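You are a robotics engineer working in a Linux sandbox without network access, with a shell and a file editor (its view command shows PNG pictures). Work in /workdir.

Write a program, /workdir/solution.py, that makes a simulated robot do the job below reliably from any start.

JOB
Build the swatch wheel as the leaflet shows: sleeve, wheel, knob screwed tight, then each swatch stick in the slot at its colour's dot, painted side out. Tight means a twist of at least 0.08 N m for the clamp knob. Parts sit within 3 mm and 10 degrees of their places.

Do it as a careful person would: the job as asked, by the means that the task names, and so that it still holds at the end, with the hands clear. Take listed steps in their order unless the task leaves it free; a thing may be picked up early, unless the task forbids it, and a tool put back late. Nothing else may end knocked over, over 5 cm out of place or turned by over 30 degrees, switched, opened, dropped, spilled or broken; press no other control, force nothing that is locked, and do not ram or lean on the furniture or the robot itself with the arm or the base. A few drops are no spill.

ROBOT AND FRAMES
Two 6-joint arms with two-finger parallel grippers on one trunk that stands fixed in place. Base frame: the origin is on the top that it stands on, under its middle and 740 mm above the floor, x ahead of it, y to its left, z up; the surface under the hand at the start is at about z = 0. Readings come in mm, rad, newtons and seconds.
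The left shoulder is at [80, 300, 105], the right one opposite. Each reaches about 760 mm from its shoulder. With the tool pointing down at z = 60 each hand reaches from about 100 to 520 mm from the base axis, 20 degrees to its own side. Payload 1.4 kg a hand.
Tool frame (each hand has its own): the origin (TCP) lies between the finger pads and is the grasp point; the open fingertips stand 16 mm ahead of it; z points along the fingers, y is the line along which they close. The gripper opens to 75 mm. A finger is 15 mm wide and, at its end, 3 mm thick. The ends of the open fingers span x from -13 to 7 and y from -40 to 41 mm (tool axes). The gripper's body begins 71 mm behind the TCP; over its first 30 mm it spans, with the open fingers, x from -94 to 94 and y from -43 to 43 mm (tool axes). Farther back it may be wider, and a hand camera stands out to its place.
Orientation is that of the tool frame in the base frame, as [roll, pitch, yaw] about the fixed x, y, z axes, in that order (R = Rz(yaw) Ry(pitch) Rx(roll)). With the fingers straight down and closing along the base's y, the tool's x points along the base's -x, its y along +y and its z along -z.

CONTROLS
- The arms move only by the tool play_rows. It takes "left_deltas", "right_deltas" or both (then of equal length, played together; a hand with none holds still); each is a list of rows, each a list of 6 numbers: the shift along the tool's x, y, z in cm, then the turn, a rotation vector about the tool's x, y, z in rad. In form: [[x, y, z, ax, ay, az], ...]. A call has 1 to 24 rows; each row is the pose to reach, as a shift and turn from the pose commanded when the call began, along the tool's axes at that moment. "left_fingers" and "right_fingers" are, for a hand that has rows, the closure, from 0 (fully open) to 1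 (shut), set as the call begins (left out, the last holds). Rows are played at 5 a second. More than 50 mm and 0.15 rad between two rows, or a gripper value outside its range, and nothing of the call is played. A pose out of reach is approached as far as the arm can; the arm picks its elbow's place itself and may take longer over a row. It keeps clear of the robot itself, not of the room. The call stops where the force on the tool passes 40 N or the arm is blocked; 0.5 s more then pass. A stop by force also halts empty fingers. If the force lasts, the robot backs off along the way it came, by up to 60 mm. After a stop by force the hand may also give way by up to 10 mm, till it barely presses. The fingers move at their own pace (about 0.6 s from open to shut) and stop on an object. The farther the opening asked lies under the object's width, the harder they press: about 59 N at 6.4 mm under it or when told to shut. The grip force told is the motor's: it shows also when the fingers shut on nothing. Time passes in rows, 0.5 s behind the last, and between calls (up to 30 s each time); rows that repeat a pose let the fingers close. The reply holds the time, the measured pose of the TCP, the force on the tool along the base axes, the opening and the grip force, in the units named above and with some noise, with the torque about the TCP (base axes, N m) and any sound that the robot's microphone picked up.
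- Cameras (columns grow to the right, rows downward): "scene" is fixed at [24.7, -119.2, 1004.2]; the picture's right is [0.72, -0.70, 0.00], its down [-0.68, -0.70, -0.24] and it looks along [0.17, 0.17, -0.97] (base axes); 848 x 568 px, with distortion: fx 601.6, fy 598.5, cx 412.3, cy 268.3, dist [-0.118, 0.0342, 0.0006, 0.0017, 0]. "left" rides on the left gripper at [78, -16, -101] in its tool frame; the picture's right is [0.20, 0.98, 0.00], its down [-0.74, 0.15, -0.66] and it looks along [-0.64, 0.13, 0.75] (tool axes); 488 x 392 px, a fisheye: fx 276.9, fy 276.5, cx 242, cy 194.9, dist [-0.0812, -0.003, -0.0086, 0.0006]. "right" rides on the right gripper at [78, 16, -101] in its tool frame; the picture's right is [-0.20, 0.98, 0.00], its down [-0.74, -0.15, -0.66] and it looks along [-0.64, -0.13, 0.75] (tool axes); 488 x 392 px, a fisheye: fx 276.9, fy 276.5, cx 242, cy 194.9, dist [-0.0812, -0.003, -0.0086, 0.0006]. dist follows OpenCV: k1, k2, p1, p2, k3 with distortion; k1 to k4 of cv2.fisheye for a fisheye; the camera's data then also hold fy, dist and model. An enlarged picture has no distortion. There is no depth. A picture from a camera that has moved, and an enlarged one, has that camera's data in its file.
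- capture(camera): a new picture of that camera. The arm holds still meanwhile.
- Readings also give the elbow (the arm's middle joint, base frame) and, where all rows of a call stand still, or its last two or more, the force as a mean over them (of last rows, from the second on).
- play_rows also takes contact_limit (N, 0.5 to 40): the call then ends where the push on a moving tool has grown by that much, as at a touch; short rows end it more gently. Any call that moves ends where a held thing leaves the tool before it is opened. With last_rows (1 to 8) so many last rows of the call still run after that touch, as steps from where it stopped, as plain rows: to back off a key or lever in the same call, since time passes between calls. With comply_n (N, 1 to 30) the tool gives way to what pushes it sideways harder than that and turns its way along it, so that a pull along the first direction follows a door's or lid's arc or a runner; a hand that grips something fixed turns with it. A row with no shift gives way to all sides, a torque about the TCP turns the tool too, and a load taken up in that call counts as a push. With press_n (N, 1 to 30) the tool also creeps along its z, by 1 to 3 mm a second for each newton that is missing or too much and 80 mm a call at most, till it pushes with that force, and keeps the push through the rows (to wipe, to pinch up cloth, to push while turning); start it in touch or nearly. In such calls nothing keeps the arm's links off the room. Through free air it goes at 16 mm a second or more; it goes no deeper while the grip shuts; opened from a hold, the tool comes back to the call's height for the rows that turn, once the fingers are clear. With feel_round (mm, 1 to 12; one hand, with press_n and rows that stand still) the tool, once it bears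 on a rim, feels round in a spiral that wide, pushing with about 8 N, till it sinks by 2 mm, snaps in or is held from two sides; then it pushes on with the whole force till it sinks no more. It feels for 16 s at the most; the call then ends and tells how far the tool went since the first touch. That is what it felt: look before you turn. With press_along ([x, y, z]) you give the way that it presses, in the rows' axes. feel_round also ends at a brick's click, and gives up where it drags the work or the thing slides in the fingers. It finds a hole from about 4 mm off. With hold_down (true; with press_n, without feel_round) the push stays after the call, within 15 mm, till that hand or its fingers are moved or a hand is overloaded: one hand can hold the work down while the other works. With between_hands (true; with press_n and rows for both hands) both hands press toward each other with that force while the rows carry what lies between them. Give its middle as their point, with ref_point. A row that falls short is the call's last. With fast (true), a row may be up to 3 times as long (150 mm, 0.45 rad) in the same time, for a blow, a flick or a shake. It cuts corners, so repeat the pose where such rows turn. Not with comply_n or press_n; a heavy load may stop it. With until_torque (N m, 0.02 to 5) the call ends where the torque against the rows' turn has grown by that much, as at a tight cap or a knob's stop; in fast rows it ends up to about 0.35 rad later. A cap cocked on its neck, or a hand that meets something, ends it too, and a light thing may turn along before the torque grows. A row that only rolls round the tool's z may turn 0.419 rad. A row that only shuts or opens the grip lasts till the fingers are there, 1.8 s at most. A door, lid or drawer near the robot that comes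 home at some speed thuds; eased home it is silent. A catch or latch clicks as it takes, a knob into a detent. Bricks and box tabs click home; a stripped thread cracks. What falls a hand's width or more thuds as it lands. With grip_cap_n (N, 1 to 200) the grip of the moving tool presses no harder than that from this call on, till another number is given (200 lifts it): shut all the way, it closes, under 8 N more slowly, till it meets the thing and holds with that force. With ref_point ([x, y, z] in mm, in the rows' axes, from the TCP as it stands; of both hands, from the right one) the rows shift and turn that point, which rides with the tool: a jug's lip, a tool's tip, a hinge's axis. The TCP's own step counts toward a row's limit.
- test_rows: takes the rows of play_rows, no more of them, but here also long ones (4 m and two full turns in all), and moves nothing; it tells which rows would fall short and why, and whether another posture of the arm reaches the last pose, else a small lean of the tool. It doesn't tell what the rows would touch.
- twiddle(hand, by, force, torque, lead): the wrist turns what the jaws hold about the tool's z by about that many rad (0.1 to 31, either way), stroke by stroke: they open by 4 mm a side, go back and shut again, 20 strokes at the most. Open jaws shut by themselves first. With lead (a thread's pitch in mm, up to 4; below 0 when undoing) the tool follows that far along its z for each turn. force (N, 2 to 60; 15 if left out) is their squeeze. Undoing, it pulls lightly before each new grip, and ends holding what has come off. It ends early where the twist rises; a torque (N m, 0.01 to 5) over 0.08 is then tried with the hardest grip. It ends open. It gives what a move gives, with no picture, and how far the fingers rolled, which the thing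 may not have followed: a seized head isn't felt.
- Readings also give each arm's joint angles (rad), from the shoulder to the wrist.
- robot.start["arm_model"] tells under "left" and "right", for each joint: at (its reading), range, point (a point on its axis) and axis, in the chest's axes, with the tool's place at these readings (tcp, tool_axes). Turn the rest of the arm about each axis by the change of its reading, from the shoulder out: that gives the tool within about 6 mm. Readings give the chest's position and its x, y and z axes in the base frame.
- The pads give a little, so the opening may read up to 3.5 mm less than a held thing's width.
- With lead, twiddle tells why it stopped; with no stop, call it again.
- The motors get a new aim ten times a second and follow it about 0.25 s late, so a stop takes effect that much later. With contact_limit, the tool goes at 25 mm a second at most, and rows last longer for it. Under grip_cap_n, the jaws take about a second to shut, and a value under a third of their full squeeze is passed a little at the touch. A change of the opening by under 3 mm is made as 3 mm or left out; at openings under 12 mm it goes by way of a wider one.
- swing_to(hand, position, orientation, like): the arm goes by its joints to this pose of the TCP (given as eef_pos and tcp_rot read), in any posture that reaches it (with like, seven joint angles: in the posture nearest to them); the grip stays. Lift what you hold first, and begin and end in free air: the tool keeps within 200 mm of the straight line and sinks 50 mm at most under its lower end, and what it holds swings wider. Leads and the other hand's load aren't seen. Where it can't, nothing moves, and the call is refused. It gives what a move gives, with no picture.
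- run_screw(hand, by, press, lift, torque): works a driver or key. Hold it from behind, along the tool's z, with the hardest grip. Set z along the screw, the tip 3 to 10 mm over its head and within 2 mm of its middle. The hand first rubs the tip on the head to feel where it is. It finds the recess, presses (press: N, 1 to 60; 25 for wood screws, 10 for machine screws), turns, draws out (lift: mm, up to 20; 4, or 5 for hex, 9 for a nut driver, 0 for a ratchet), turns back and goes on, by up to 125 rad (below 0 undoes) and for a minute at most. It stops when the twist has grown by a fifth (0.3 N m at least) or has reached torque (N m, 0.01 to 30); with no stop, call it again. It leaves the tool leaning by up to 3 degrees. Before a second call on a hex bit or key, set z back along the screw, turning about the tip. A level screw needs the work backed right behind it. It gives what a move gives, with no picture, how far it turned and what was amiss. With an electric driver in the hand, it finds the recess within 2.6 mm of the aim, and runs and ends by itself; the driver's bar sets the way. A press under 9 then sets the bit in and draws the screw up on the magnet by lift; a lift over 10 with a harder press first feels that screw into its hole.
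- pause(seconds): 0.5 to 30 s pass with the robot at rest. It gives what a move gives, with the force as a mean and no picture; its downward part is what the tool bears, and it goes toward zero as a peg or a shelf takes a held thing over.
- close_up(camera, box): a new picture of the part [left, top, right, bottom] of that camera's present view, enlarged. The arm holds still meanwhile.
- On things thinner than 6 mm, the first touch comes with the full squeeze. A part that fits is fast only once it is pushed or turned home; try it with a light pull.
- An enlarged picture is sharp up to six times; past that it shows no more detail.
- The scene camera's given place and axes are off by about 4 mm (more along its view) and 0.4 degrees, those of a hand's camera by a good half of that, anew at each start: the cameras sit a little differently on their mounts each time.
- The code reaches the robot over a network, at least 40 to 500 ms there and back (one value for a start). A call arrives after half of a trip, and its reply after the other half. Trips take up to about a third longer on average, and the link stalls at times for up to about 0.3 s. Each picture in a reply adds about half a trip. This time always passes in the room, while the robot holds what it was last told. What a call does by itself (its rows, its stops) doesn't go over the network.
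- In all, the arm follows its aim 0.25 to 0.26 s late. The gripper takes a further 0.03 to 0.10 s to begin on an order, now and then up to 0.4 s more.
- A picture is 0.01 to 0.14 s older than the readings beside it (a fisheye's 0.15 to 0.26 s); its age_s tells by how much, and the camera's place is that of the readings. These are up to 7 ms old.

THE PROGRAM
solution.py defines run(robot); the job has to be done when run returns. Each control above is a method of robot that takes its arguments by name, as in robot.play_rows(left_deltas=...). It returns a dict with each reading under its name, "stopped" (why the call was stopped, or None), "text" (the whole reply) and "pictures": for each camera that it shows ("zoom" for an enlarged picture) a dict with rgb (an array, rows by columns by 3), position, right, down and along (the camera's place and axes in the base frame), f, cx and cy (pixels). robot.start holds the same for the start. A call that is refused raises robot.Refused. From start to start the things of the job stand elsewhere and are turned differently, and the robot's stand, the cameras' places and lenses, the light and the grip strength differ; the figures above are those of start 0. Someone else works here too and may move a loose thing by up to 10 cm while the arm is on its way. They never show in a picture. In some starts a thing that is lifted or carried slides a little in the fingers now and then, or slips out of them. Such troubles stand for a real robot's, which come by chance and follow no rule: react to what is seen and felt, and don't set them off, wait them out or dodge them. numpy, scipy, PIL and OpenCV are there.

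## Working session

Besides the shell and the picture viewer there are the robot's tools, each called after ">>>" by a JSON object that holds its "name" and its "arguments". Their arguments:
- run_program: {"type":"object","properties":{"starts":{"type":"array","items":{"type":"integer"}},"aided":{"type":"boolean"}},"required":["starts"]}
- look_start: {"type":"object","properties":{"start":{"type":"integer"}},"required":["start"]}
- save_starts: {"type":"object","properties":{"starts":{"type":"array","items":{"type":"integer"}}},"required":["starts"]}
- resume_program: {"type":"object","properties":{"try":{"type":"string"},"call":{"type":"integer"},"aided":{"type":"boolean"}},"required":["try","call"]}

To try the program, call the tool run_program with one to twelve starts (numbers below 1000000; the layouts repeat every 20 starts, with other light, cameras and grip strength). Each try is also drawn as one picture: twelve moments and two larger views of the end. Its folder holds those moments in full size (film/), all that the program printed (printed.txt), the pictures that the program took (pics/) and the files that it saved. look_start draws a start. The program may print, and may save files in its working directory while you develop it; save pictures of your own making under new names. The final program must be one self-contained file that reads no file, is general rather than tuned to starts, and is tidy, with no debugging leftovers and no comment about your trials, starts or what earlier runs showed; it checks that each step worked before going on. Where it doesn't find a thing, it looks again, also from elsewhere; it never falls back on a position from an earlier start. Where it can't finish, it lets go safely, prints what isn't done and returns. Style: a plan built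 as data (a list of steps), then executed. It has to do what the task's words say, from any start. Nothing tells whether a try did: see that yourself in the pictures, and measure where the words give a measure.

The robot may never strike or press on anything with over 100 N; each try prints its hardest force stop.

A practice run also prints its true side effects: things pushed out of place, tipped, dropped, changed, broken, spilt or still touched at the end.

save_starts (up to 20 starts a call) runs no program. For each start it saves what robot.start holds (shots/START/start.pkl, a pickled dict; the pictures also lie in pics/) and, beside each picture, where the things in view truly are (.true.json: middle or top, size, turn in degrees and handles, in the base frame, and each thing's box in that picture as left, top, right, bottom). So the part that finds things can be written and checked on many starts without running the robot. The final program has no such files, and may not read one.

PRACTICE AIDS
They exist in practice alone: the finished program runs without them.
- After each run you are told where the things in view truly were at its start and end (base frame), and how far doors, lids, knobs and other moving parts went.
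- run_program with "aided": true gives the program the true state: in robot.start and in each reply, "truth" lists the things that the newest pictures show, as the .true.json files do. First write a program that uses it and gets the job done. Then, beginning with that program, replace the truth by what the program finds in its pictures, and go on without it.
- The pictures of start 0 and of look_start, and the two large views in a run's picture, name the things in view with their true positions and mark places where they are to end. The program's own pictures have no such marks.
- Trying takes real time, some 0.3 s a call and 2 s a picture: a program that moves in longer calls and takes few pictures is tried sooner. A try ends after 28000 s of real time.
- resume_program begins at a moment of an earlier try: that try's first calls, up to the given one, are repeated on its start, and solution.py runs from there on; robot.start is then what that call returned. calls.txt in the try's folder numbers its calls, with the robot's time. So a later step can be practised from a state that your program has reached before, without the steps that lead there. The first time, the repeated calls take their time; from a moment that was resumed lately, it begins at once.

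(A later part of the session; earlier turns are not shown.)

```bash
cd /workdir && ls && wc -l src/*.py dev.py && cat src/a_geometry.py src/b_shapes.py
```

```text
an1.py
an2.py
an3.py
an4.py
ba.py
baf.py
build.sh
cal1.pkl
cal1.py
cal2.py
cal3.py
cal4.py
dev.py
ed.py
ex1.py
ex2.py
ex3.py
explore_base.py
feas.py
kin0.py
mont.py
off.py
pics
pl1.py
rep1.py
runs
shots
solution.py
src
start0
t1.py
t2.py
t3.py
tmp
tr.py
v0.py
view
vt.py
   96 src/a_geometry.py
  170 src/b_shapes.py
  162 src/c_belief.py
  213 src/d_vision.py
  179 src/e_arm.py
   43 src/f0_parts.py
  203 src/f1_bench.py
   87 src/g0_planner.py
  247 src/h_job.py
   98 dev.py
 1498 total
"""Builds the swatch wheel: sleeve, wheel, knob screwed tight, then the twelve swatch sticks.

The hand cameras fit models of the parts to the edges in their pictures. One Kalman filter turns
these fits into the places of the parts and into the errors of both arms and cameras. Lengths are
in mm, angles in rad, poses are 4 x 4 matrices, and a twist is a shift followed by a turn.
"""
from collections import namedtuple

import cv2
import numpy as np
from numpy.linalg import inv, norm
from scipy.optimize import linear_sum_assignment
from scipy.spatial import ConvexHull
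from scipy.spatial.transform import Rotation

DEG = np.pi / 180
X, Y, Z = np.eye(3)


class Setback(Exception):
    """A step has not worked."""


# ---------------------------------------------------------------------------------------- geometry

def unit(v):
    return v / (norm(v, axis=-1, keepdims=True) + 1e-12)


def shift(x=0.0, y=0.0, z=0.0):
    offset = np.stack(np.broadcast_arrays(x, y, z), -1)
    pose = np.zeros(offset.shape[:-1] + (4, 4)) + np.eye(4)
    pose[..., :3, 3] = offset
    return pose


def spin(axis, angle):
    """The turn about the x (0), y (1) or z (2) axis."""
    i, j = (axis + 1) % 3, (axis + 2) % 3
    pose = np.zeros(np.shape(angle) + (4, 4)) + np.eye(4)
    pose[..., i, i] = pose[..., j, j] = np.cos(angle)
    pose[..., j, i] = np.sin(angle)
    pose[..., i, j] = -np.sin(angle)
    return pose


def turns(step, first=0, last=360):
    return spin(2, np.arange(first, last, step) * DEG)


def frame(position, rotation):
    pose = shift(*np.moveaxis(np.asarray(position, float), -1, 0))
    pose[..., :3, :3] = rotation.as_matrix()
    return pose


def twist(x):
    return frame(x[..., :3], Rotation.from_rotvec(x[..., 3:]))


def untwist(pose):
    return np.concatenate([pose[..., :3, 3], Rotation.from_matrix(pose[..., :3, :3]).as_rotvec()], -1)


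def adjoint(pose):
    turn = pose[:3, :3]
    return np.block([[turn, np.cross(pose[:3, 3], turn.T).T], [np.zeros((3, 3)), turn]])


def apply(pose, points):
    """The points (n x 3) carried by one pose or by each of many."""
    return points @ np.swapaxes(pose[..., :3, :3], -1, -2) + pose[..., None, :3, 3]


def seen_from(pose, point):
    """One point in the frame of a pose or of each of many."""
    return np.einsum("...ji,...j->...i", pose[..., :3, :3], point - pose[..., :3, 3])


def grid(*axes):
    return [a.ravel() for a in np.meshgrid(*axes, indexing="ij")]


def pointing(yaw, tilt):
    """The tool with its fingers down, leaning by tilt toward its camera, then turned by yaw."""
    return spin(2, yaw) @ spin(1, np.pi - tilt)


def tilt_of(pose):
    return np.arccos(np.clip(pose[..., 2, 2], -1, 1))


def spread(mm, degrees):
    """Six standard deviations, from one or three each for the shift and the turn."""
    return np.r_[np.ones(3) * mm, np.ones(3) * degrees * DEG]


# ------------------------------------------------------------------------------------------ shapes
# An edge sample has six rows: point, tangent, outward direction, the normals of the two faces that
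# meet there, and the colour inside. It shows where just one of the two faces is turned to the eye.

def edge_samples(a, b, outward, normal_a, normal_b, colour, step):
    count = max(1, round(norm(b - a) / step))
    return [[a + (k + 0.5) / count * (b - a), unit(b - a), outward, normal_a, normal_b, colour]
            for k in range(count)]


def mark(corners, normal, colour, step=4.0):
    """The edge samples of a flat convex patch of colour."""
    corners = np.asarray(corners, float)
    return np.array([sample for a, b in zip(corners, np.roll(corners, -1, 0)) for sample in edge_samples(
        a, b, (a + b) / 2 - corners.mean(0), normal, np.zeros(3), colour, step)])


def circle(radius, z, count=32, x=0.0, y=0.0):
    a = np.arange(count) * 2 * np.pi / count
    radius *= 1 + np.pi ** 2 / 2 / count ** 2
    return np.c_[x + radius * np.cos(a), y + radius * np.sin(a), np.full(count, z)]


def block(x, y, z):
    return np.stack(grid(x, y, z), 1).astype(float)


def rod(radius, bottom, top, count=32, x=0.0, y=0.0):
    return np.vstack([circle(radius, z, count, x, y) for z in (bottom, top)])


class Solid:
    """The convex hull of some corners. Without a colour, its outline is not looked for."""

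    def __init__(self, corners, colour=None, step=4.0):
        hull = ConvexHull(corners)
        self.corners = hull.points[hull.vertices]
        self.planes = np.unique(hull.equations.round(4), axis=0)
        self.centre = (self.corners.min(0) + self.corners.max(0)) / 2
        self.radius = norm(self.corners - self.centre, axis=1).max()
        samples = []
        for face, others in enumerate(hull.neighbors):
            for k, other in enumerate(others):
                n, m = hull.equations[[face, other], :3]
                if other > face and n @ m < 0.9999:
                    a, b = hull.points[np.delete(hull.simplices[face], k)]
                    samples += edge_samples(a, b, n + m, n, m, colour or (0, 0, 0), step)
        samples = np.array(samples)
        self.points = np.vstack([self.corners, samples[:, 0]])
        self.edges = samples if colour else samples[:0]

    def heights(self, points):
        return points @ self.planes[:, :3].T + self.planes[:, 3]

    def hides(self, eye, points):
        """Which of the points lie behind this solid."""
        rays = points - eye
        along = np.clip((self.centre - eye) @ rays.T / (rays ** 2).sum(1), 0, 1)
        hidden = norm(eye + along[:, None] * rays - self.centre, axis=1) < self.radius
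        if hidden.any():
            a, b = self.heights(eye) + 0.25, self.heights(points[hidden]) + 0.25
            cut = a / (a - b + 1e-9)
            enter = np.where(a > 0, np.where(b < 0, cut, 2), 0).max(1)
            hidden[hidden] = (0 < enter) & (enter < np.where((a <= 0) & (b > 0), cut, 1).min(1))
        return hidden


class Shape:
    """Convex solids and the marks on them, with points spread over them for clearance tests."""

    def __init__(self, solids, marks=(), spacing=6.0):
        self.solids = solids
        self.edges = np.vstack([s.edges for s in solids] + list(marks))
        for solid in solids:
            self.edges = self.edges[solid.heights(self.edges[:, 0] + 0.3 * unit(self.edges[:, 2])
                                                  + 0.2 * self.edges[:, 3]).max(1) > -0.05]
        points = np.vstack([s.points for s in solids] + [m[:, 0] for m in marks])
        self.points = points[np.unique(np.round(points / spacing), axis=0, return_index=True)[1]]
        self.centre = (points.min(0) + points.max(0)) / 2
        self.radius = norm(points - self.centre, axis=1).max()
        self.height = points[:, 2].max()


PAINTS = {
    "red": (165, 35, 42), "orange": (205, 90, 35), "yellow": (205, 165, 35), "green": (42, 112, 60),
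    "teal": (42, 122, 132), "blue": (38, 52, 175), "purple": (88, 42, 128), "pink": (220, 125, 160),
    "brown": (112, 62, 42), "black": (40, 38, 40), "white": (212, 205, 205), "grey": (100, 100, 108)}
PLASTIC, STEEL, FELT, BEIGE = (166, 166, 174), (150, 150, 155), (112, 150, 126), (190, 170, 145)
SHADE, RUBBER = (70, 70, 74), (48, 48, 48)

BOARD_TOP, BOARD_SIZE = 8.0, np.array([257.6, 626.6])
FOOT_TOP, POST_TOP, SLEEVE_HEIGHT, DISC_TOP, HUB_TOP = 14.0, 110.0, 50.0, 14.0, 34.0
RACK_TOP, SLOT_FLOOR, KNOB_PLAY = 11.0, 3.0, 7.0  # the knob slips this far over the post unscrewed
RACKS = shift(-103, np.array([207, -207])) @ spin(2, np.pi)  # on the board
RACK_SLOTS = shift(0, 34.0 * (np.arange(6) - 2.5))
WHEEL_SPOKES = spin(2, np.pi + np.arange(12) * 30 * DEG)
WHEEL_SLOTS = WHEEL_SPOKES @ shift(62.0, 0, SLOT_FLOOR)


def board_shape():
    corners = block(*np.outer(BOARD_SIZE / 2 - 9.6, [-1, 1]), [0])
    return Shape([Solid(np.vstack([rod(9.6, -BOARD_TOP, 0, 12, x, y) for x, y, _ in corners]), FELT, 10)])


def foot_shape():
    """The arrow points along -x; the flat of the post faces +x."""
    arrow = [(x, y, z) for x, y in ((-52, 0), (-32, 9), (-32, -9)) for z in (FOOT_TOP + 0.5, 15)]
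    post = np.vstack([rod(5.85, FOOT_TOP, 94.5, 24), circle(4.3, 97.6, 24)])
    post[:, 0] = np.minimum(post[:, 0], 4.1)
    return Shape([Solid(rod(54.6, 0, 11, 72), None, 8),
                  Solid(np.vstack([circle(54.6, 11, 72), circle(52, FOOT_TOP, 72)]), STEEL, 8),
                  Solid(arrow, PAINTS["red"], 1.5), Solid(post, STEEL),
                  Solid(np.vstack([rod(2.9, 97.6, 108.3, 16), circle(1.8, POST_TOP, 16)]), STEEL, 3)], spacing=8)


def rack_shape():
    return Shape([Solid(block((-11.9, 11.9), (-100.2, 100.2), (0, RACK_TOP)), PLASTIC, 3)], spacing=12)


def wheel_shape():
    """The red dot lies toward -x, as the foot's arrow does."""
    label = np.array([(77.9, -8.1, 3.1), (77.9, 8.1, 3.1), (77.9, 8.1, 12.2), (77.9, -8.1, 12.2)])
    marks = []
    for spoke, paint in zip(WHEEL_SPOKES, PAINTS.values()):
        marks.append(mark(apply(spoke, circle(7.65, 14.6, 20, 47)), Z, paint))
        marks.append(mark(apply(spoke, label), unit(spoke[:3, 0] - 0.4 * Z), paint))
    return Shape([Solid(rod(77.5, 0, DISC_TOP, 60), PLASTIC, 14), Solid(rod(15.7, DISC_TOP, HUB_TOP), None, 8)],
                 marks, 10)


def sleeve_shape():
    return Shape([Solid(rod(10.9, 0, SLEEVE_HEIGHT), (185, 185, 185))])


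def knob_shape():
    return Shape([Solid(np.vstack([rod(14.4, 0, 14.8), circle(12.8, 16), circle(6, 18)]), (35, 35, 38), 3)])


def stick_shape(paint):
    """The origin is at the tip, z runs to the head, and x leaves the painted side."""
    profile = [(48, 7.3), (49.7, 7.9), (62.5, 7.9), (71, 6.2), (73.4, 4.9)]
    outline = np.array([(-1.4, side * half, z) for z, half in profile for side in (-1, 1)])
    rim, dome = outline + 0.3 * X, block([1.4], (-4.2, 4.2), (49, 66))
    stripe = [(1.4, -5.55, 29.3), (1.4, 5.55, 29.3), (1.4, 5.55, 48), (1.4, -5.55, 48)]
    shape = Shape([Solid(block((-1.4, 1.4), (-5.55, 5.55), (0, 48)), BEIGE, 1.5),
                   Solid(np.vstack([outline, rim]), BEIGE, 2.5), Solid(np.vstack([rim, dome]), paint, 2.5)],
                  [mark(stripe, X, paint, 2.5)], 5)
    _, y, z = shape.edges[:, 0].T
    shape.edges = shape.edges[(np.abs(z - 48.5) > 1) | (np.abs(y) > 6)]
    return shape


def finger_shape(side):
    """The origin is in the plane of the pad, with the tool's axes."""
    tip = [(6.1, 0, 16), (6.1, 2.8, 16), (-5.8, 0, 16), (-5.8, 2.8, 16)]
    knuckle = [(6.25, 0.6, -14), (6.25, 8.1, -14), (-31.4, 0.6, -14), (-31.4, 2.5, -14)]
    root = [(6.5, 0, -60), (6.5, 23, -48), (-95, 0, -60), (-92, 2.5, -48), (6.5, 20, -60)]
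    shape = Shape([Solid(np.multiply(tip + knuckle, (1, side, 1)), RUBBER, 1.5),
                   Solid(np.multiply(knuckle + root, (1, side, 1)))], spacing=20)
    shape.edges = shape.edges[shape.edges[:, 0, 2] > -12]
    return shape


def palm_shape(side):
    lens = block((72, 99), (-17 * side - 14, -17 * side + 14), (-124, -96))
    return Shape([Solid(block((-97, 10), (-43, 43), (-85, -58)), None, 20),
                  Solid(rod(33, -200, -85, 12, -44), None, 25),
                  Solid(np.vstack([lens, block([-15], (-8, 8), (-160, -140))]), None, 25)], spacing=20)
```

```bash
cd /workdir && cat src/c_belief.py src/d_vision.py
```

```text
# ------------------------------------------------------------------------------------------ belief

class Belief:
    """A Kalman filter over a tree of frames, with six unknowns for each."""

    def __init__(self):
        self.nodes, self.covariance = [], np.zeros((0, 0))

    def add(self, node):
        self.nodes.append(node)
        self.covariance = np.pad(self.covariance, (0, 6))
        return slice(len(self.covariance) - 6, len(self.covariance))

    def fade(self, node, keep, deviations, about=np.eye(4)):
        """Keeps a part of what is known of a node, and adds fresh doubt about a frame in it."""
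        root = adjoint(about) * deviations
        self.covariance[node.slot] *= keep
        self.covariance[:, node.slot] *= keep
        self.covariance[node.slot, node.slot] += root @ root.T

    def correct(self, jacobian, before, step, after):
        """Takes in that a relative pose has moved by step, its covariance going from before to after."""
        gain = self.covariance @ jacobian.T @ inv(before)
        self.covariance -= gain @ (before - after) @ gain.T
        self.covariance = (self.covariance + self.covariance.T) / 2
        for node in self.nodes:
            node.nudge(gain[node.slot] @ step)


class Node:
    """A frame whose pose in its parent's frame (or else the base frame) is being estimated."""

    def __init__(self, belief, parent=None, local=None, deviations=None):
        self.belief, self.slot = belief, belief.add(self)
        self.parent, self.local = parent, local
        if deviations is not None:
            belief.fade(self, 0, deviations)

    def attach(self, parent, local, deviations, about=np.eye(4)):
        self.parent, self.local = parent, local
        self.belief.fade(self, 0, deviations, about)

    def doubt(self, deviations, about=np.eye(4)):
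        self.belief.fade(self, 1, deviations, about)

    @property
    def pose(self):
        return self.parent.pose @ self.local if self.parent else self.local

    def jacobian(self):
        """How the unknowns move this frame, as twists in the base frame."""
        jacobian = self.parent.jacobian() if self.parent else np.zeros((6, len(self.belief.covariance)))
        jacobian[:, self.slot] = self.columns()
        return jacobian

    def columns(self):
        return adjoint(self.pose)

    def nudge(self, step):
        if self.local is not None:
            self.local = self.local @ twist(step)


class Body(Node):
    """A frame with a shape. Its local pose is None while its place is unknown."""

    def __init__(self, belief, name, shape, *place):
        super().__init__(belief, *place)
        self.name, self.shape = name, shape

    @property
    def known(self):
        return self.local is not None and getattr(self.parent, "known", True)

    @property
    def points(self):
        return apply(self.pose, self.shape.points)


class Chain(Node):
    """The six joints of an arm. Its unknowns are the errors of their readings."""

    AXES = (2, 1, 1, 1, 0, 2)
    FLEX = np.array([0, 0.03, 0.11, 0.2, 0.55, 0]) * DEG  # rad per N m
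    MASSES = np.array([1.4, 1.0, 0.85, 0.7])  # upper arm, forearm, wrist, gripper

    def __init__(self, belief, model, chest):
        real = [0, 1, 3, 4, 5, 6]
        points, axes = np.array(model["point"])[real] + chest, np.array(model["axis"])[real]
        tool = frame(model["tcp"] + chest, Rotation.from_matrix(np.transpose(model["tool_axes"])))
        wrist = points[5] + axes[5] * (axes[5] @ (points[4] - points[5]))
        root = shift(*points[0, :2], points[1, 2])
        self.offset = norm(points[1, :2] - points[0, :2])
        self.lengths = norm(np.diff([*points[1:4], wrist], axis=0), axis=1)
        self.flange = shift(*-seen_from(tool, wrist))
        self.angles, self.errors = self.inverse(inv(root) @ tool), np.zeros(6)
        signs = np.sign((self.screws(self.angles)[1] * axes).sum(1))
        travel = np.array(model["range"])[real] - np.array(model["at"])[real, None]
        self.limits = np.sort(self.angles[:, None] + signs[:, None] * travel, axis=1)
        self.root = root
        super().__init__(belief, Node(belief, None, root, spread(4.5, 0.8)), self.forward(self.angles),
                         np.array([0.7, 0.7, 0.9, 2.2, 1.2, 4.0]) * DEG)

    def links(self, angles):
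        steps = [np.eye(4), shift(self.offset), *shift(0, 0, self.lengths), np.eye(4)]
        pose, poses = np.eye(4), []
        for k, step in enumerate(steps):
            pose = pose @ step @ spin(self.AXES[k], angles[..., k])
            poses.append(pose)
        return poses

    def forward(self, angles):
        return self.links(angles)[-1] @ self.flange

    def inverse(self, pose):
        """The joint angles with the elbow up; they are not a number where the pose is out of reach."""
        wrist = pose @ inv(self.flange)
        x, y, z = np.moveaxis(wrist[..., :3, 3], -1, 0)
        heading = np.arctan2(y, x)
        local = spin(2, -heading) @ wrist
        pitch = np.arctan2(local[..., 0, 2], local[..., 2, 2]) % (2 * np.pi)
        sway = -np.arcsin(np.clip(local[..., 1, 2], -1, 1))
        roll = np.arctan2(local[..., 1, 0], local[..., 1, 1])
        upper, fore, hand = self.lengths
        r, h = np.hypot(x, y) - self.offset - hand * np.sin(pitch), z - hand * np.cos(pitch)
        cosine = (r * r + h * h - upper ** 2 - fore ** 2) / (2 * upper * fore)
        elbow = np.arccos(np.where(np.abs(cosine) < 1, cosine, np.nan))
        shoulder = np.arctan2(r, h) - np.arctan2(fore * np.sin(elbow), upper + fore * np.cos(elbow))
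        return np.stack([heading, shoulder, elbow, pitch - shoulder - elbow, sway, roll], -1)

    def screws(self, angles):
        links = self.links(angles)
        return (np.stack([link[..., :3, 3] for link in links], -2),
                np.stack([link[..., :3, axis] for link, axis in zip(links, self.AXES)], -2), links[-1])

    def sag(self, angles):
        """How far the links bend under their own weight, as joint angles."""
        points, axes, last = self.screws(angles)
        centres = [points[..., 1:3, :].mean(-2), points[..., 2:4, :].mean(-2), points[..., 4, :],
                   (last @ self.flange @ shift(0, 0, -110))[..., :3, 3]]
        torque = 0
        for mass, centre, joints in zip(self.MASSES, centres, (2, 3, 4, 6)):
            moment = (np.cross(centre[..., None, :] - points, -9.81e-3 * mass * Z) * axes).sum(-1)
            torque = torque + moment * (np.arange(6) < joints)
        return self.FLEX * torque

    def bent(self, angles):
        return angles + self.errors + self.sag(angles)

    def margin(self, angles):
        room = np.minimum(angles - self.limits[:, 0], self.limits[:, 1] - angles)
        return np.nan_to_num(room.min(-1), nan=-1.0)

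    def columns(self):
        points, axes, _ = self.screws(self.bent(self.angles))
        return adjoint(self.parent.pose) @ np.c_[np.cross(points, axes), axes].T

    def nudge(self, step):
        self.errors = self.errors + step
        self.local = self.forward(self.bent(self.angles))


# ------------------------------------------------------------------------------------------ vision

TONE = np.array([[1 / 3, 1.4, -0.7], [1 / 3, -1.4, -0.7], [1 / 3, 0, 1.4]])  # brightness and two hues


def tone(rgb):
    return np.log(np.asarray(rgb, float) + 15) @ TONE


def contrast(change, outside, colour):
    """The strength of a change of tone, counted in full where it leads away from the colour."""
    away = tone(outside) - tone(colour)
    away[..., 0] -= np.clip(away[..., 0], -0.25, 0.25)
    return 0.75 * np.maximum((change * unit(away)).sum(-1), 0) + 0.25 * norm(change, axis=-1)


def showing(edges, eye):
    """Which edge samples show to one eye or to each of many."""
    a, b = (eye @ edges[:, k].T > (edges[:, k] * edges[:, 0]).sum(1) for k in (3, 4))
    return a != b


def hidden(eye, points, bodies):
    result = np.zeros(len(points), bool)
    for body in bodies:
        back = inv(body.pose)
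        start, ends = apply(back, eye[None])[0], apply(back, points)
        for solid in body.shape.solids:
            result |= solid.hides(start, ends)
    return result


class Lens:
    """The projection of a picture, from points in its camera's frame."""

    def __init__(self, picture):
        self.size = np.array(picture["rgb"].shape[1::-1])
        self.focal = np.array([picture["f"], picture.get("fy", picture["f"])])
        self.middle = np.array([picture["cx"], picture["cy"]])
        self.fisheye = picture["dist"] if picture.get("model") == "fisheye" else None

    def pixels(self, points):
        across, depth = points[..., :2], points[..., 2:]
        if self.fisheye is None:
            return across / np.maximum(depth, 1e-3) * self.focal + self.middle
        radius = norm(across, axis=-1, keepdims=True) + 1e-9
        angle = np.minimum(np.arctan2(radius, depth), 1.4)
        bend = np.polyval([*self.fisheye[::-1], 1], angle * angle)
        return across * (angle * bend / radius) * self.focal + self.middle

    def inside(self, pixels, border=3):
        framed = ((pixels > border) & (pixels < self.size - 1 - border)).all(-1)
        if self.fisheye is None:
            return framed
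        return framed & (norm(pixels - self.middle, axis=-1) < self.size[0] / 2 - border)


class View(Lens):
    """A picture from a camera, with the bodies that may hide each other in it."""

    def __init__(self, picture, camera, bodies, cast):
        super().__init__(picture)
        self.rgb = (picture["rgb"] / cast).astype(np.float32)
        self.camera, self.bodies, self.blurred = camera, bodies, {}
        self.free = np.ones(self.rgb.shape[:2], np.uint8)

    def colours(self, pixels, blur=1.0):
        blur = round(blur * 4) / 4
        if blur not in self.blurred:
            self.blurred[blur] = cv2.GaussianBlur(self.rgb, (0, 0), blur)
        places = np.clip(pixels, -9, 9999).reshape(-1, 2).astype(np.float32)
        rows = np.pad(places, ((0, 1000 - len(places) % 1000), (0, 0))).reshape(-1, 1000, 2)
        values = cv2.remap(self.blurred[blur], rows, None, cv2.INTER_LINEAR, borderMode=cv2.BORDER_REPLICATE)
        return values.reshape(-1, 3)[:len(places)].reshape(pixels.shape[:-1] + (3,))

    def visible(self, body, pose):
        """The edge samples in sight of a body that has this pose in the camera's frame."""
        eye = inv(pose)[:3, 3]
        edges = body.shape.edges[showing(body.shape.edges, eye)]
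        edges = edges[self.inside(self.pixels(apply(pose, edges[:, 0])))]
        for solid in body.shape.solids:
            edges = edges[~solid.hides(eye, edges[:, 0])]
        others = [other for other in self.bodies if other is not body and other.known]
        return edges[~hidden(self.camera.pose[:3, 3], apply(body.pose, edges[:, 0]), others)]

    def extent(self, body):
        """About how many pixels of a body's edges are in sight."""
        pose = inv(self.camera.pose) @ body.pose
        pixels = self.pixels(apply(pose, self.visible(body, pose)[:, 0]))
        return 8 * len(np.unique(pixels // 8, axis=0))

    def normals(self, points, tangents, outward):
        """The pixels of edge points, and the outward normals of the edges there."""
        pixels = self.pixels(points)
        ahead = unit(self.pixels(points + 0.1 * tangents) - pixels)
        side = np.sign((np.cross(points, tangents) * outward).sum(-1, keepdims=True))
        return pixels, side * ahead[..., ::-1] * (-1, 1)

    def score(self, poses, edges, gap):
        """How well the edges, at each of many poses, part their colour from another one (0 to 1)."""
        scores = []
        for batch in np.array_split(poses, 1 + len(poses) * len(edges) // 300000):
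            shown = showing(edges, seen_from(batch, np.zeros(3)))
            i, k = np.nonzero(shown)
            turned = edges[k, :3] @ np.swapaxes(batch[i, :3, :3], 1, 2)
            pixels, normals = self.normals(turned[:, 0] + batch[i, :3, 3], turned[:, 1], turned[:, 2])
            inner, outer = (self.colours(pixels + s * gap * normals, max(1, gap / 3)) for s in (-1, 1))
            strength = contrast(tone(outer) - tone(inner), outer, edges[k, 5])
            likeness = 1 / (1 + (((tone(inner) - tone(edges[k, 5])) / (0.9, 0.4, 0.4)) ** 2).sum(1))
            column, row = np.clip(pixels, 0, self.size - 1).astype(int).T
            merit = strength / (strength + 0.15) * likeness * self.inside(pixels) * self.free[row, column]
            scores.append(np.bincount(i, merit, len(batch)) / (shown.sum(1) + 1))
        return np.concatenate(scores)

    def trace(self, pose, edges, span):
        """Looks across each edge for up to span pixels. Gives the places found, normals and weights."""
        pixels, normals = self.normals(apply(pose, edges[:, 0]), *(edges[:, k] @ pose[:3, :3].T for k in (1, 2)))
        step = max(0.5, span / 8)
        offsets = np.arange(-int(span / step) - 2, int(span / step) + 3) * step
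        lines = pixels[:, None] + offsets[:, None] * normals[:, None]
        aside = (normals[:, ::-1] * (-1.5, 1.5))[:, None]
        blur = max(0.75, step)
        colours = sum(self.colours(lines + s * aside, blur) for s in (-1, 0, 1)) / 3
        change = (colours[:, 2:] - colours[:, :-2]) / (colours.mean(1, keepdims=True) + 15) @ TONE
        outside = self.colours(lines[:, 1:-1] + 2 * blur * normals[:, None], blur)
        strength = contrast(change, outside, edges[:, None, 5])[:, 1:-1]
        size = norm(change, axis=-1)
        strength *= (size[:, 1:-1] >= size[:, :-2]) & (size[:, 1:-1] > size[:, 2:])
        rows, best = np.arange(len(edges)), np.argmax(strength * np.exp(-(offsets[2:-2] / span) ** 2), 1)
        a, b, c = (size[rows, best + k] for k in range(3))
        found = offsets[best + 2] + step * np.clip((a - c) / np.minimum(2 * (a - 2 * b + c), -1e-6), -0.5, 0.5)
        return pixels + found[:, None] * normals, normals, np.clip(strength[rows, best] / 0.04, 0, 1) ** 2

    def slopes(self, pose, edges, normals):
        """How many pixels each edge moves outward with each part of a twist of the body."""
        steps = spread(0.01, 0.01)
        moved = self.pixels(apply(pose @ twist(np.diag(steps)), edges[:, 0]))
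        return ((moved - self.pixels(apply(pose, edges[:, 0]))) * normals).sum(-1).T / steps

    def fit(self, body, guess, prior):
        """Fits a body's pose. Gives the twist from the guess, its covariance and the share of edges found."""
        edges, offset = self.visible(body, guess), np.zeros(6)
        if len(edges) < 12:
            return offset, prior, 0.0
        root, random = np.linalg.cholesky(prior), np.random.default_rng(0)
        doubt = np.percentile(norm(self.slopes(guess, edges, self.trace(guess, edges, 2)[1]) @ root, axis=1), 80)
        width = 1.6
        while doubt * width > 2.5:
            tries = offset + width * random.normal(size=(1200, 6)) @ root.T
            tries[0] = offset
            scores = self.score(guess @ twist(tries), edges[::1 + len(edges) // 90],
                                np.clip(doubt * width / 3, 1.5, 7))
            offset = tries[np.argmax(scores - 0.004 * ((tries @ inv(root).T) ** 2).sum(1))]
            width /= 2.5
        stiffness = np.pad(inv(prior), (0, 1))
        stiffness[6, 6] = 1 / 0.5 ** 2
        state = np.r_[offset, 0.0]  # the seventh unknown lets the whole outline swell
        for span in (np.clip(3 * doubt, 3, 6), 3, 2):
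            edges = self.visible(body, guess @ twist(state[:6]))
            if len(edges) < 12:
                return np.zeros(6), prior, 0.0
            found, normals, weights = self.trace(guess @ twist(state[:6]), edges, span)
            slopes = np.c_[self.slopes(guess @ twist(state[:6]), edges, normals), np.ones(len(edges))]
            for reach in span * np.array([0.7, 0.5, 0.4]):
                pixels = self.pixels(apply(guess @ twist(state[:6]), edges[:, 0]))
                misses = ((pixels - found) * normals).sum(1) + state[6]
                trust = weights / (1 + (misses / reach) ** 2) ** 2
                trust *= min(1, 60 / (trust.sum() + 1e-9)) / 0.6 ** 2
                information = slopes.T @ (slopes * trust[:, None]) + stiffness
                state -= np.linalg.solve(information, slopes.T @ (trust * misses) + stiffness @ state)
        return state[:6], inv(information)[:6, :6], np.mean(weights * (np.abs(misses) < 1.2))

    def observe(self, body, least=0.4):
        """Looks for a body near its believed place and, if it is there, corrects the belief."""
        belief = body.belief
        jacobian = adjoint(inv(body.pose)) @ (body.jacobian() - self.camera.jacobian())
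        misfit = max(0.2 / body.shape.radius, 0.003)  # how far the model's own size and turn may be off
        ray = np.r_[seen_from(body.pose, self.camera.pose[:3, 3]), 0, 0, 0] * misfit
        prior = (jacobian @ belief.covariance @ jacobian.T + np.outer(ray, ray)
                 + np.diag(spread(0.7 * misfit * body.shape.radius, misfit / DEG) ** 2))
        step, posterior, share = self.fit(body, inv(self.camera.pose) @ body.pose, prior)
        found = share >= least and step @ inv(prior) @ step < 40
        if found:
            belief.correct(jacobian, prior, step, posterior)
        return found

    def blank(self, bodies):
        """Leaves what these bodies cover, and nothing else, out of the scores."""
        self.free[:] = 1
        for body in bodies:
            for solid in body.shape.solids:
                points = apply(inv(self.camera.pose) @ body.pose, solid.points)
                if points[:, 2].min() > 10:
                    outline = cv2.convexHull(self.pixels(points).astype(np.int32))
                    cv2.fillConvexPoly(self.free, outline, 0)

    def search(self, body, places, coarseness):
        """The best of many places for a body, and its score. They lie about coarseness mm apart."""
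        poses = inv(self.camera.pose) @ places
        centres = apply(poses, body.shape.centre[None])[:, 0]
        order = np.nonzero(self.inside(self.pixels(centres), -100 * (body.shape.radius > 200)))[0]
        if not len(order):
            return None, 0.0
        gap = np.clip(0.7 * coarseness * self.focal[0] / np.median(norm(centres[order], axis=1)), 1.5, 7)
        edges = np.random.default_rng(0).permutation(body.shape.edges)
        while True:
            count = max(12, 1200000 // len(order))
            scores = self.score(poses[order], edges[:count], gap)
            if count >= len(edges):
                return places[order[np.argmax(scores)]], scores.max()
            order = order[np.argsort(-scores)[:len(order) // 12]]
```

```bash
cd /workdir && cat src/e_arm.py
```

```text
# --------------------------------------------------------------------------------------------- arm

class Drag:
    """How far each motor rests behind its command: a bias from the load, plus friction either way."""

    FRICTION = np.array([5, 8, 9.5, 7, 6.5, 5.5]) * 1e-3
    PRIOR = np.diag([4e-3, 2e-3]) ** 2
    SCATTER = 2e-3

    def __init__(self):
        self.state, self.covariance = np.c_[np.zeros(6), self.FRICTION], np.tile(self.PRIOR, (6, 1, 1))
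        self.bias, self.friction = self.state.T

    def fade(self, keep):
        self.covariance = keep ** 2 * self.covariance + (1 - keep ** 2) * self.PRIOR
        self.friction += (1 - keep) * 0.3 * (self.FRICTION - self.friction)

    def learn(self, senses, gaps):
        """Takes in the gaps left by joints that have turned in these senses (1, -1, or 0 for none)."""
        slopes = np.c_[np.abs(senses), senses]
        shared = np.einsum("jab,jb->ja", self.covariance, slopes)
        gain = shared / ((slopes * shared).sum(1, keepdims=True) + self.SCATTER ** 2)
        self.state += gain * np.clip(gaps - (slopes * self.state).sum(1), -0.02, 0.02)[:, None]
        self.covariance -= gain[:, :, None] * shared[:, None]


class Arm:
    """One arm. Poses given to it are true ones; it makes up for its errors, friction and backlash."""

    SLACK = spread(0.7, 0.15)  # what the model of the joints leaves unexplained
    BACKLASH = np.array([3, 1, 0.9, 1.2, 3, 3]) * 1e-3  # how far each link trails its motor
    SUBSETS = np.stack(grid(*[(0, 1)] * 6), 1)
    FULL_WIDTH = 75.0

    def __init__(self, robot, belief, side):
        self.robot, self.belief, self.side = robot, belief, side
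        start, picture = robot.start, robot.start["pictures"][side]
        self.chain = Chain(belief, start["arm_model"][side], np.array(start["chest position"]))
        self.tool = Node(belief, self.chain, np.eye(4), self.SLACK)
        self.mount = inv(self.tool_reading(start)) @ self.camera_reading(picture)
        self.camera = Node(belief, self.tool, self.mount, spread(2, 0.25))
        self.lens, self.cast = Lens(picture), np.ones(3)
        self.fingers = [Body(belief, "finger", finger_shape(s), self.tool) for s in (-1, 1)]
        self.palm = Body(belief, "palm", palm_shape(-np.sign(self.mount[1, 3])), self.tool, np.eye(4))
        self.drag, self.sent, self.held, self.opening = Drag(), None, None, self.FULL_WIDTH
        self.take_readings(start)

    def tool_reading(self, reply):
        return frame(reply[f"{self.side}_eef_pos"], Rotation.from_euler("xyz", reply[f"{self.side}_tcp_rot"]))

    @staticmethod
    def camera_reading(picture):
        axes = np.c_[picture["right"], picture["down"], picture["along"]]
        return frame(picture["position"], Rotation.from_matrix(axes))

    @property
    def angles(self):
        return self.chain.angles

    @property
    def bodies(self):
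        return [*self.fingers, self.palm] + ([self.held] if self.held else [])

    def follow(self, reading, commands=()):
        """Takes in a reading of the tool's pose, reached by these commands. The links trail the motors."""
        self.motors, angles = self.chain.inverse(inv(self.chain.root) @ reading), self.angles
        loose = self.drag.friction + self.BACKLASH + 3 * Drag.SCATTER
        for command in commands:
            angles = np.clip(angles, command - self.drag.bias - loose, command - self.drag.bias + loose)
        angles = np.clip(angles, self.motors - self.BACKLASH, self.motors + self.BACKLASH)
        keep = np.exp(-norm(angles - self.angles) / 0.4 - 0.01)
        self.tool.local = twist(keep * untwist(self.tool.local))
        self.belief.fade(self.tool, keep, self.SLACK * np.sqrt(1 - keep ** 2))
        self.drag.fade(keep)
        self.chain.angles = angles
        self.chain.nudge(0)

    def take_readings(self, reply, commands=()):
        self.follow(self.tool_reading(reply), commands)
        self.width = reply[f"{self.side}_width"]
        for side, finger in zip((-1, 1), self.fingers):
            finger.attach(self.tool, shift(0, side * self.width / 2), spread((0.1, 0.3, 0.1), 0.02))

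    def call(self, control, commands=(), **arguments):
        try:
            reply = getattr(self.robot, control)(**arguments)
        except self.robot.Refused as refusal:
            raise Setback(f"{control} was refused: {refusal}") from refusal
        if "clock" in reply:
            self.take_readings(reply, () if reply["stopped"] else commands)
        return reply

    def aim(self, tools):
        """The joint angles at which the tool truly has these poses."""
        angles = self.chain.inverse(inv(self.chain.parent.pose) @ tools @ inv(self.tool.local)) - self.chain.errors
        return angles - self.chain.sag(angles)

    def tools(self, angles):
        """The true poses of the tool at these joint angles."""
        return self.chain.parent.pose @ self.chain.forward(self.chain.bent(angles)) @ self.tool.local

    def within_limits(self, angles):
        return np.clip(angles, self.chain.limits[:, 0] + 0.003, self.chain.limits[:, 1] - 0.003)

    def play(self, commands, opening=None, **options):
        """Plays rows through these joint commands."""
        if opening is not None:
            self.opening = opening
        for first in range(0, len(commands), 24):
            angles = self.within_limits(commands[first:first + 24])
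            origin = self.chain.forward(self.motors if self.sent is None else self.sent)
            rows = untwist(inv(origin) @ self.chain.forward(angles)) / (10, 10, 10, 1, 1, 1)
            reply = self.call("play_rows", angles, **options, **{
                f"{self.side}_deltas": rows.tolist(), f"{self.side}_fingers": 1 - self.opening / self.FULL_WIDTH})
            if reply["stopped"]:
                self.sent = None
                raise Setback(f"the {self.side} arm was stopped: {reply['stopped']}")
            if self.sent is not None:
                self.sent = angles[-1]

    def regain_command(self):
        """After a stop the commanded pose is not known; in free air a swing on the spot sets it anew."""
        if self.sent is None:
            angles = np.clip(self.motors, self.chain.limits[:, 0] + 0.01, self.chain.limits[:, 1] - 0.01)
            pose = self.chain.root @ self.chain.forward(angles)
            self.call("swing_to", hand=self.side, position=pose[:3, 3].tolist(),
                      orientation=Rotation.from_matrix(pose[:3, :3]).as_euler("xyz").tolist())
            self.sent = angles

    def set_fingers(self, opening, **options):
        """Opens or shuts the fingers with the arm's joints eased."""
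        here = self.motors if self.sent is None else self.angles + self.drag.bias
        self.play(np.tile(here, (4, 1)), opening, **options)

    def steer(self, path, free):
        """Takes the links through these angles. In free air it learns the drag on the joints."""
        path, before = self.within_limits(path), self.angles
        meant = np.clip((path[-1] - before) / 0.001, -1, 1)
        self.play(path + self.drag.bias + meant * (self.drag.friction + self.BACKLASH))
        if free and self.sent is not None:
            moved = np.abs(self.angles - before) > 0.0007
            senses = np.where(moved, np.sign(self.angles - before), np.trunc(meant))
            self.drag.learn(senses, self.sent - self.motors + ~moved * senses * Drag.SCATTER)

    def glide(self, goal, step=5.0, free=True):
        """Moves straight to a pose, step mm a row."""
        way = untwist(inv(self.tool.pose) @ goal)
        count = int(max(2, np.ceil(norm(way[:3]) / step), np.ceil(norm(way[3:]) / 0.05)))
        path = self.aim(self.tool.pose @ twist(way * np.linspace(0, 1, count + 1)[1:, None]))
        if not np.isfinite(path).all():
            raise Setback("a pose is out of reach")
        self.steer(path, free)

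    def trim(self, goal, point, tolerance):
        """Nears a pose with only those joints that gain more at a point of the tool than they scatter."""
        centre = shift(*apply(self.tool.pose, point[None])[0])
        scales = spread((1, 1, 2.5), (2, 2, 3))
        miss = untwist(inv(centre) @ goal @ inv(self.tool.pose) @ centre) / scales
        slopes = adjoint(inv(centre)) @ self.chain.columns() / scales[:, None] * self.SUBSETS[:, None]
        steps = (self.within_limits(self.angles + np.linalg.pinv(slopes) @ miss) - self.angles) * self.SUBSETS
        left = np.einsum("sij,sj->si", slopes, steps) - miss
        costs = (left ** 2).sum(1) + Drag.SCATTER ** 2 * (slopes ** 2).sum((1, 2))
        if costs[0] - costs.min() < tolerance ** 2:
            return False
        self.steer(self.angles + np.linspace(0, steps[np.argmin(costs)], 3)[1:], True)
        return True

    def settle(self, goal, point, tolerance, tries=5):
        """Comes to a pose, judged at a point of the tool, until a further try promises too little."""
        if norm(untwist(inv(self.tool.pose) @ goal) / spread(5, 3)) > 1:
            self.glide(goal)
        for _ in range(tries):
            if not self.trim(goal, point, tolerance):
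                break

    def nodded(self, angles, drop):
        """These angles with the shoulder alone turned so that the hand sinks by drop."""
        return angles + np.eye(6)[1] * drop / (norm(self.chain.forward(angles)[:2, 3]) - self.chain.offset)
```

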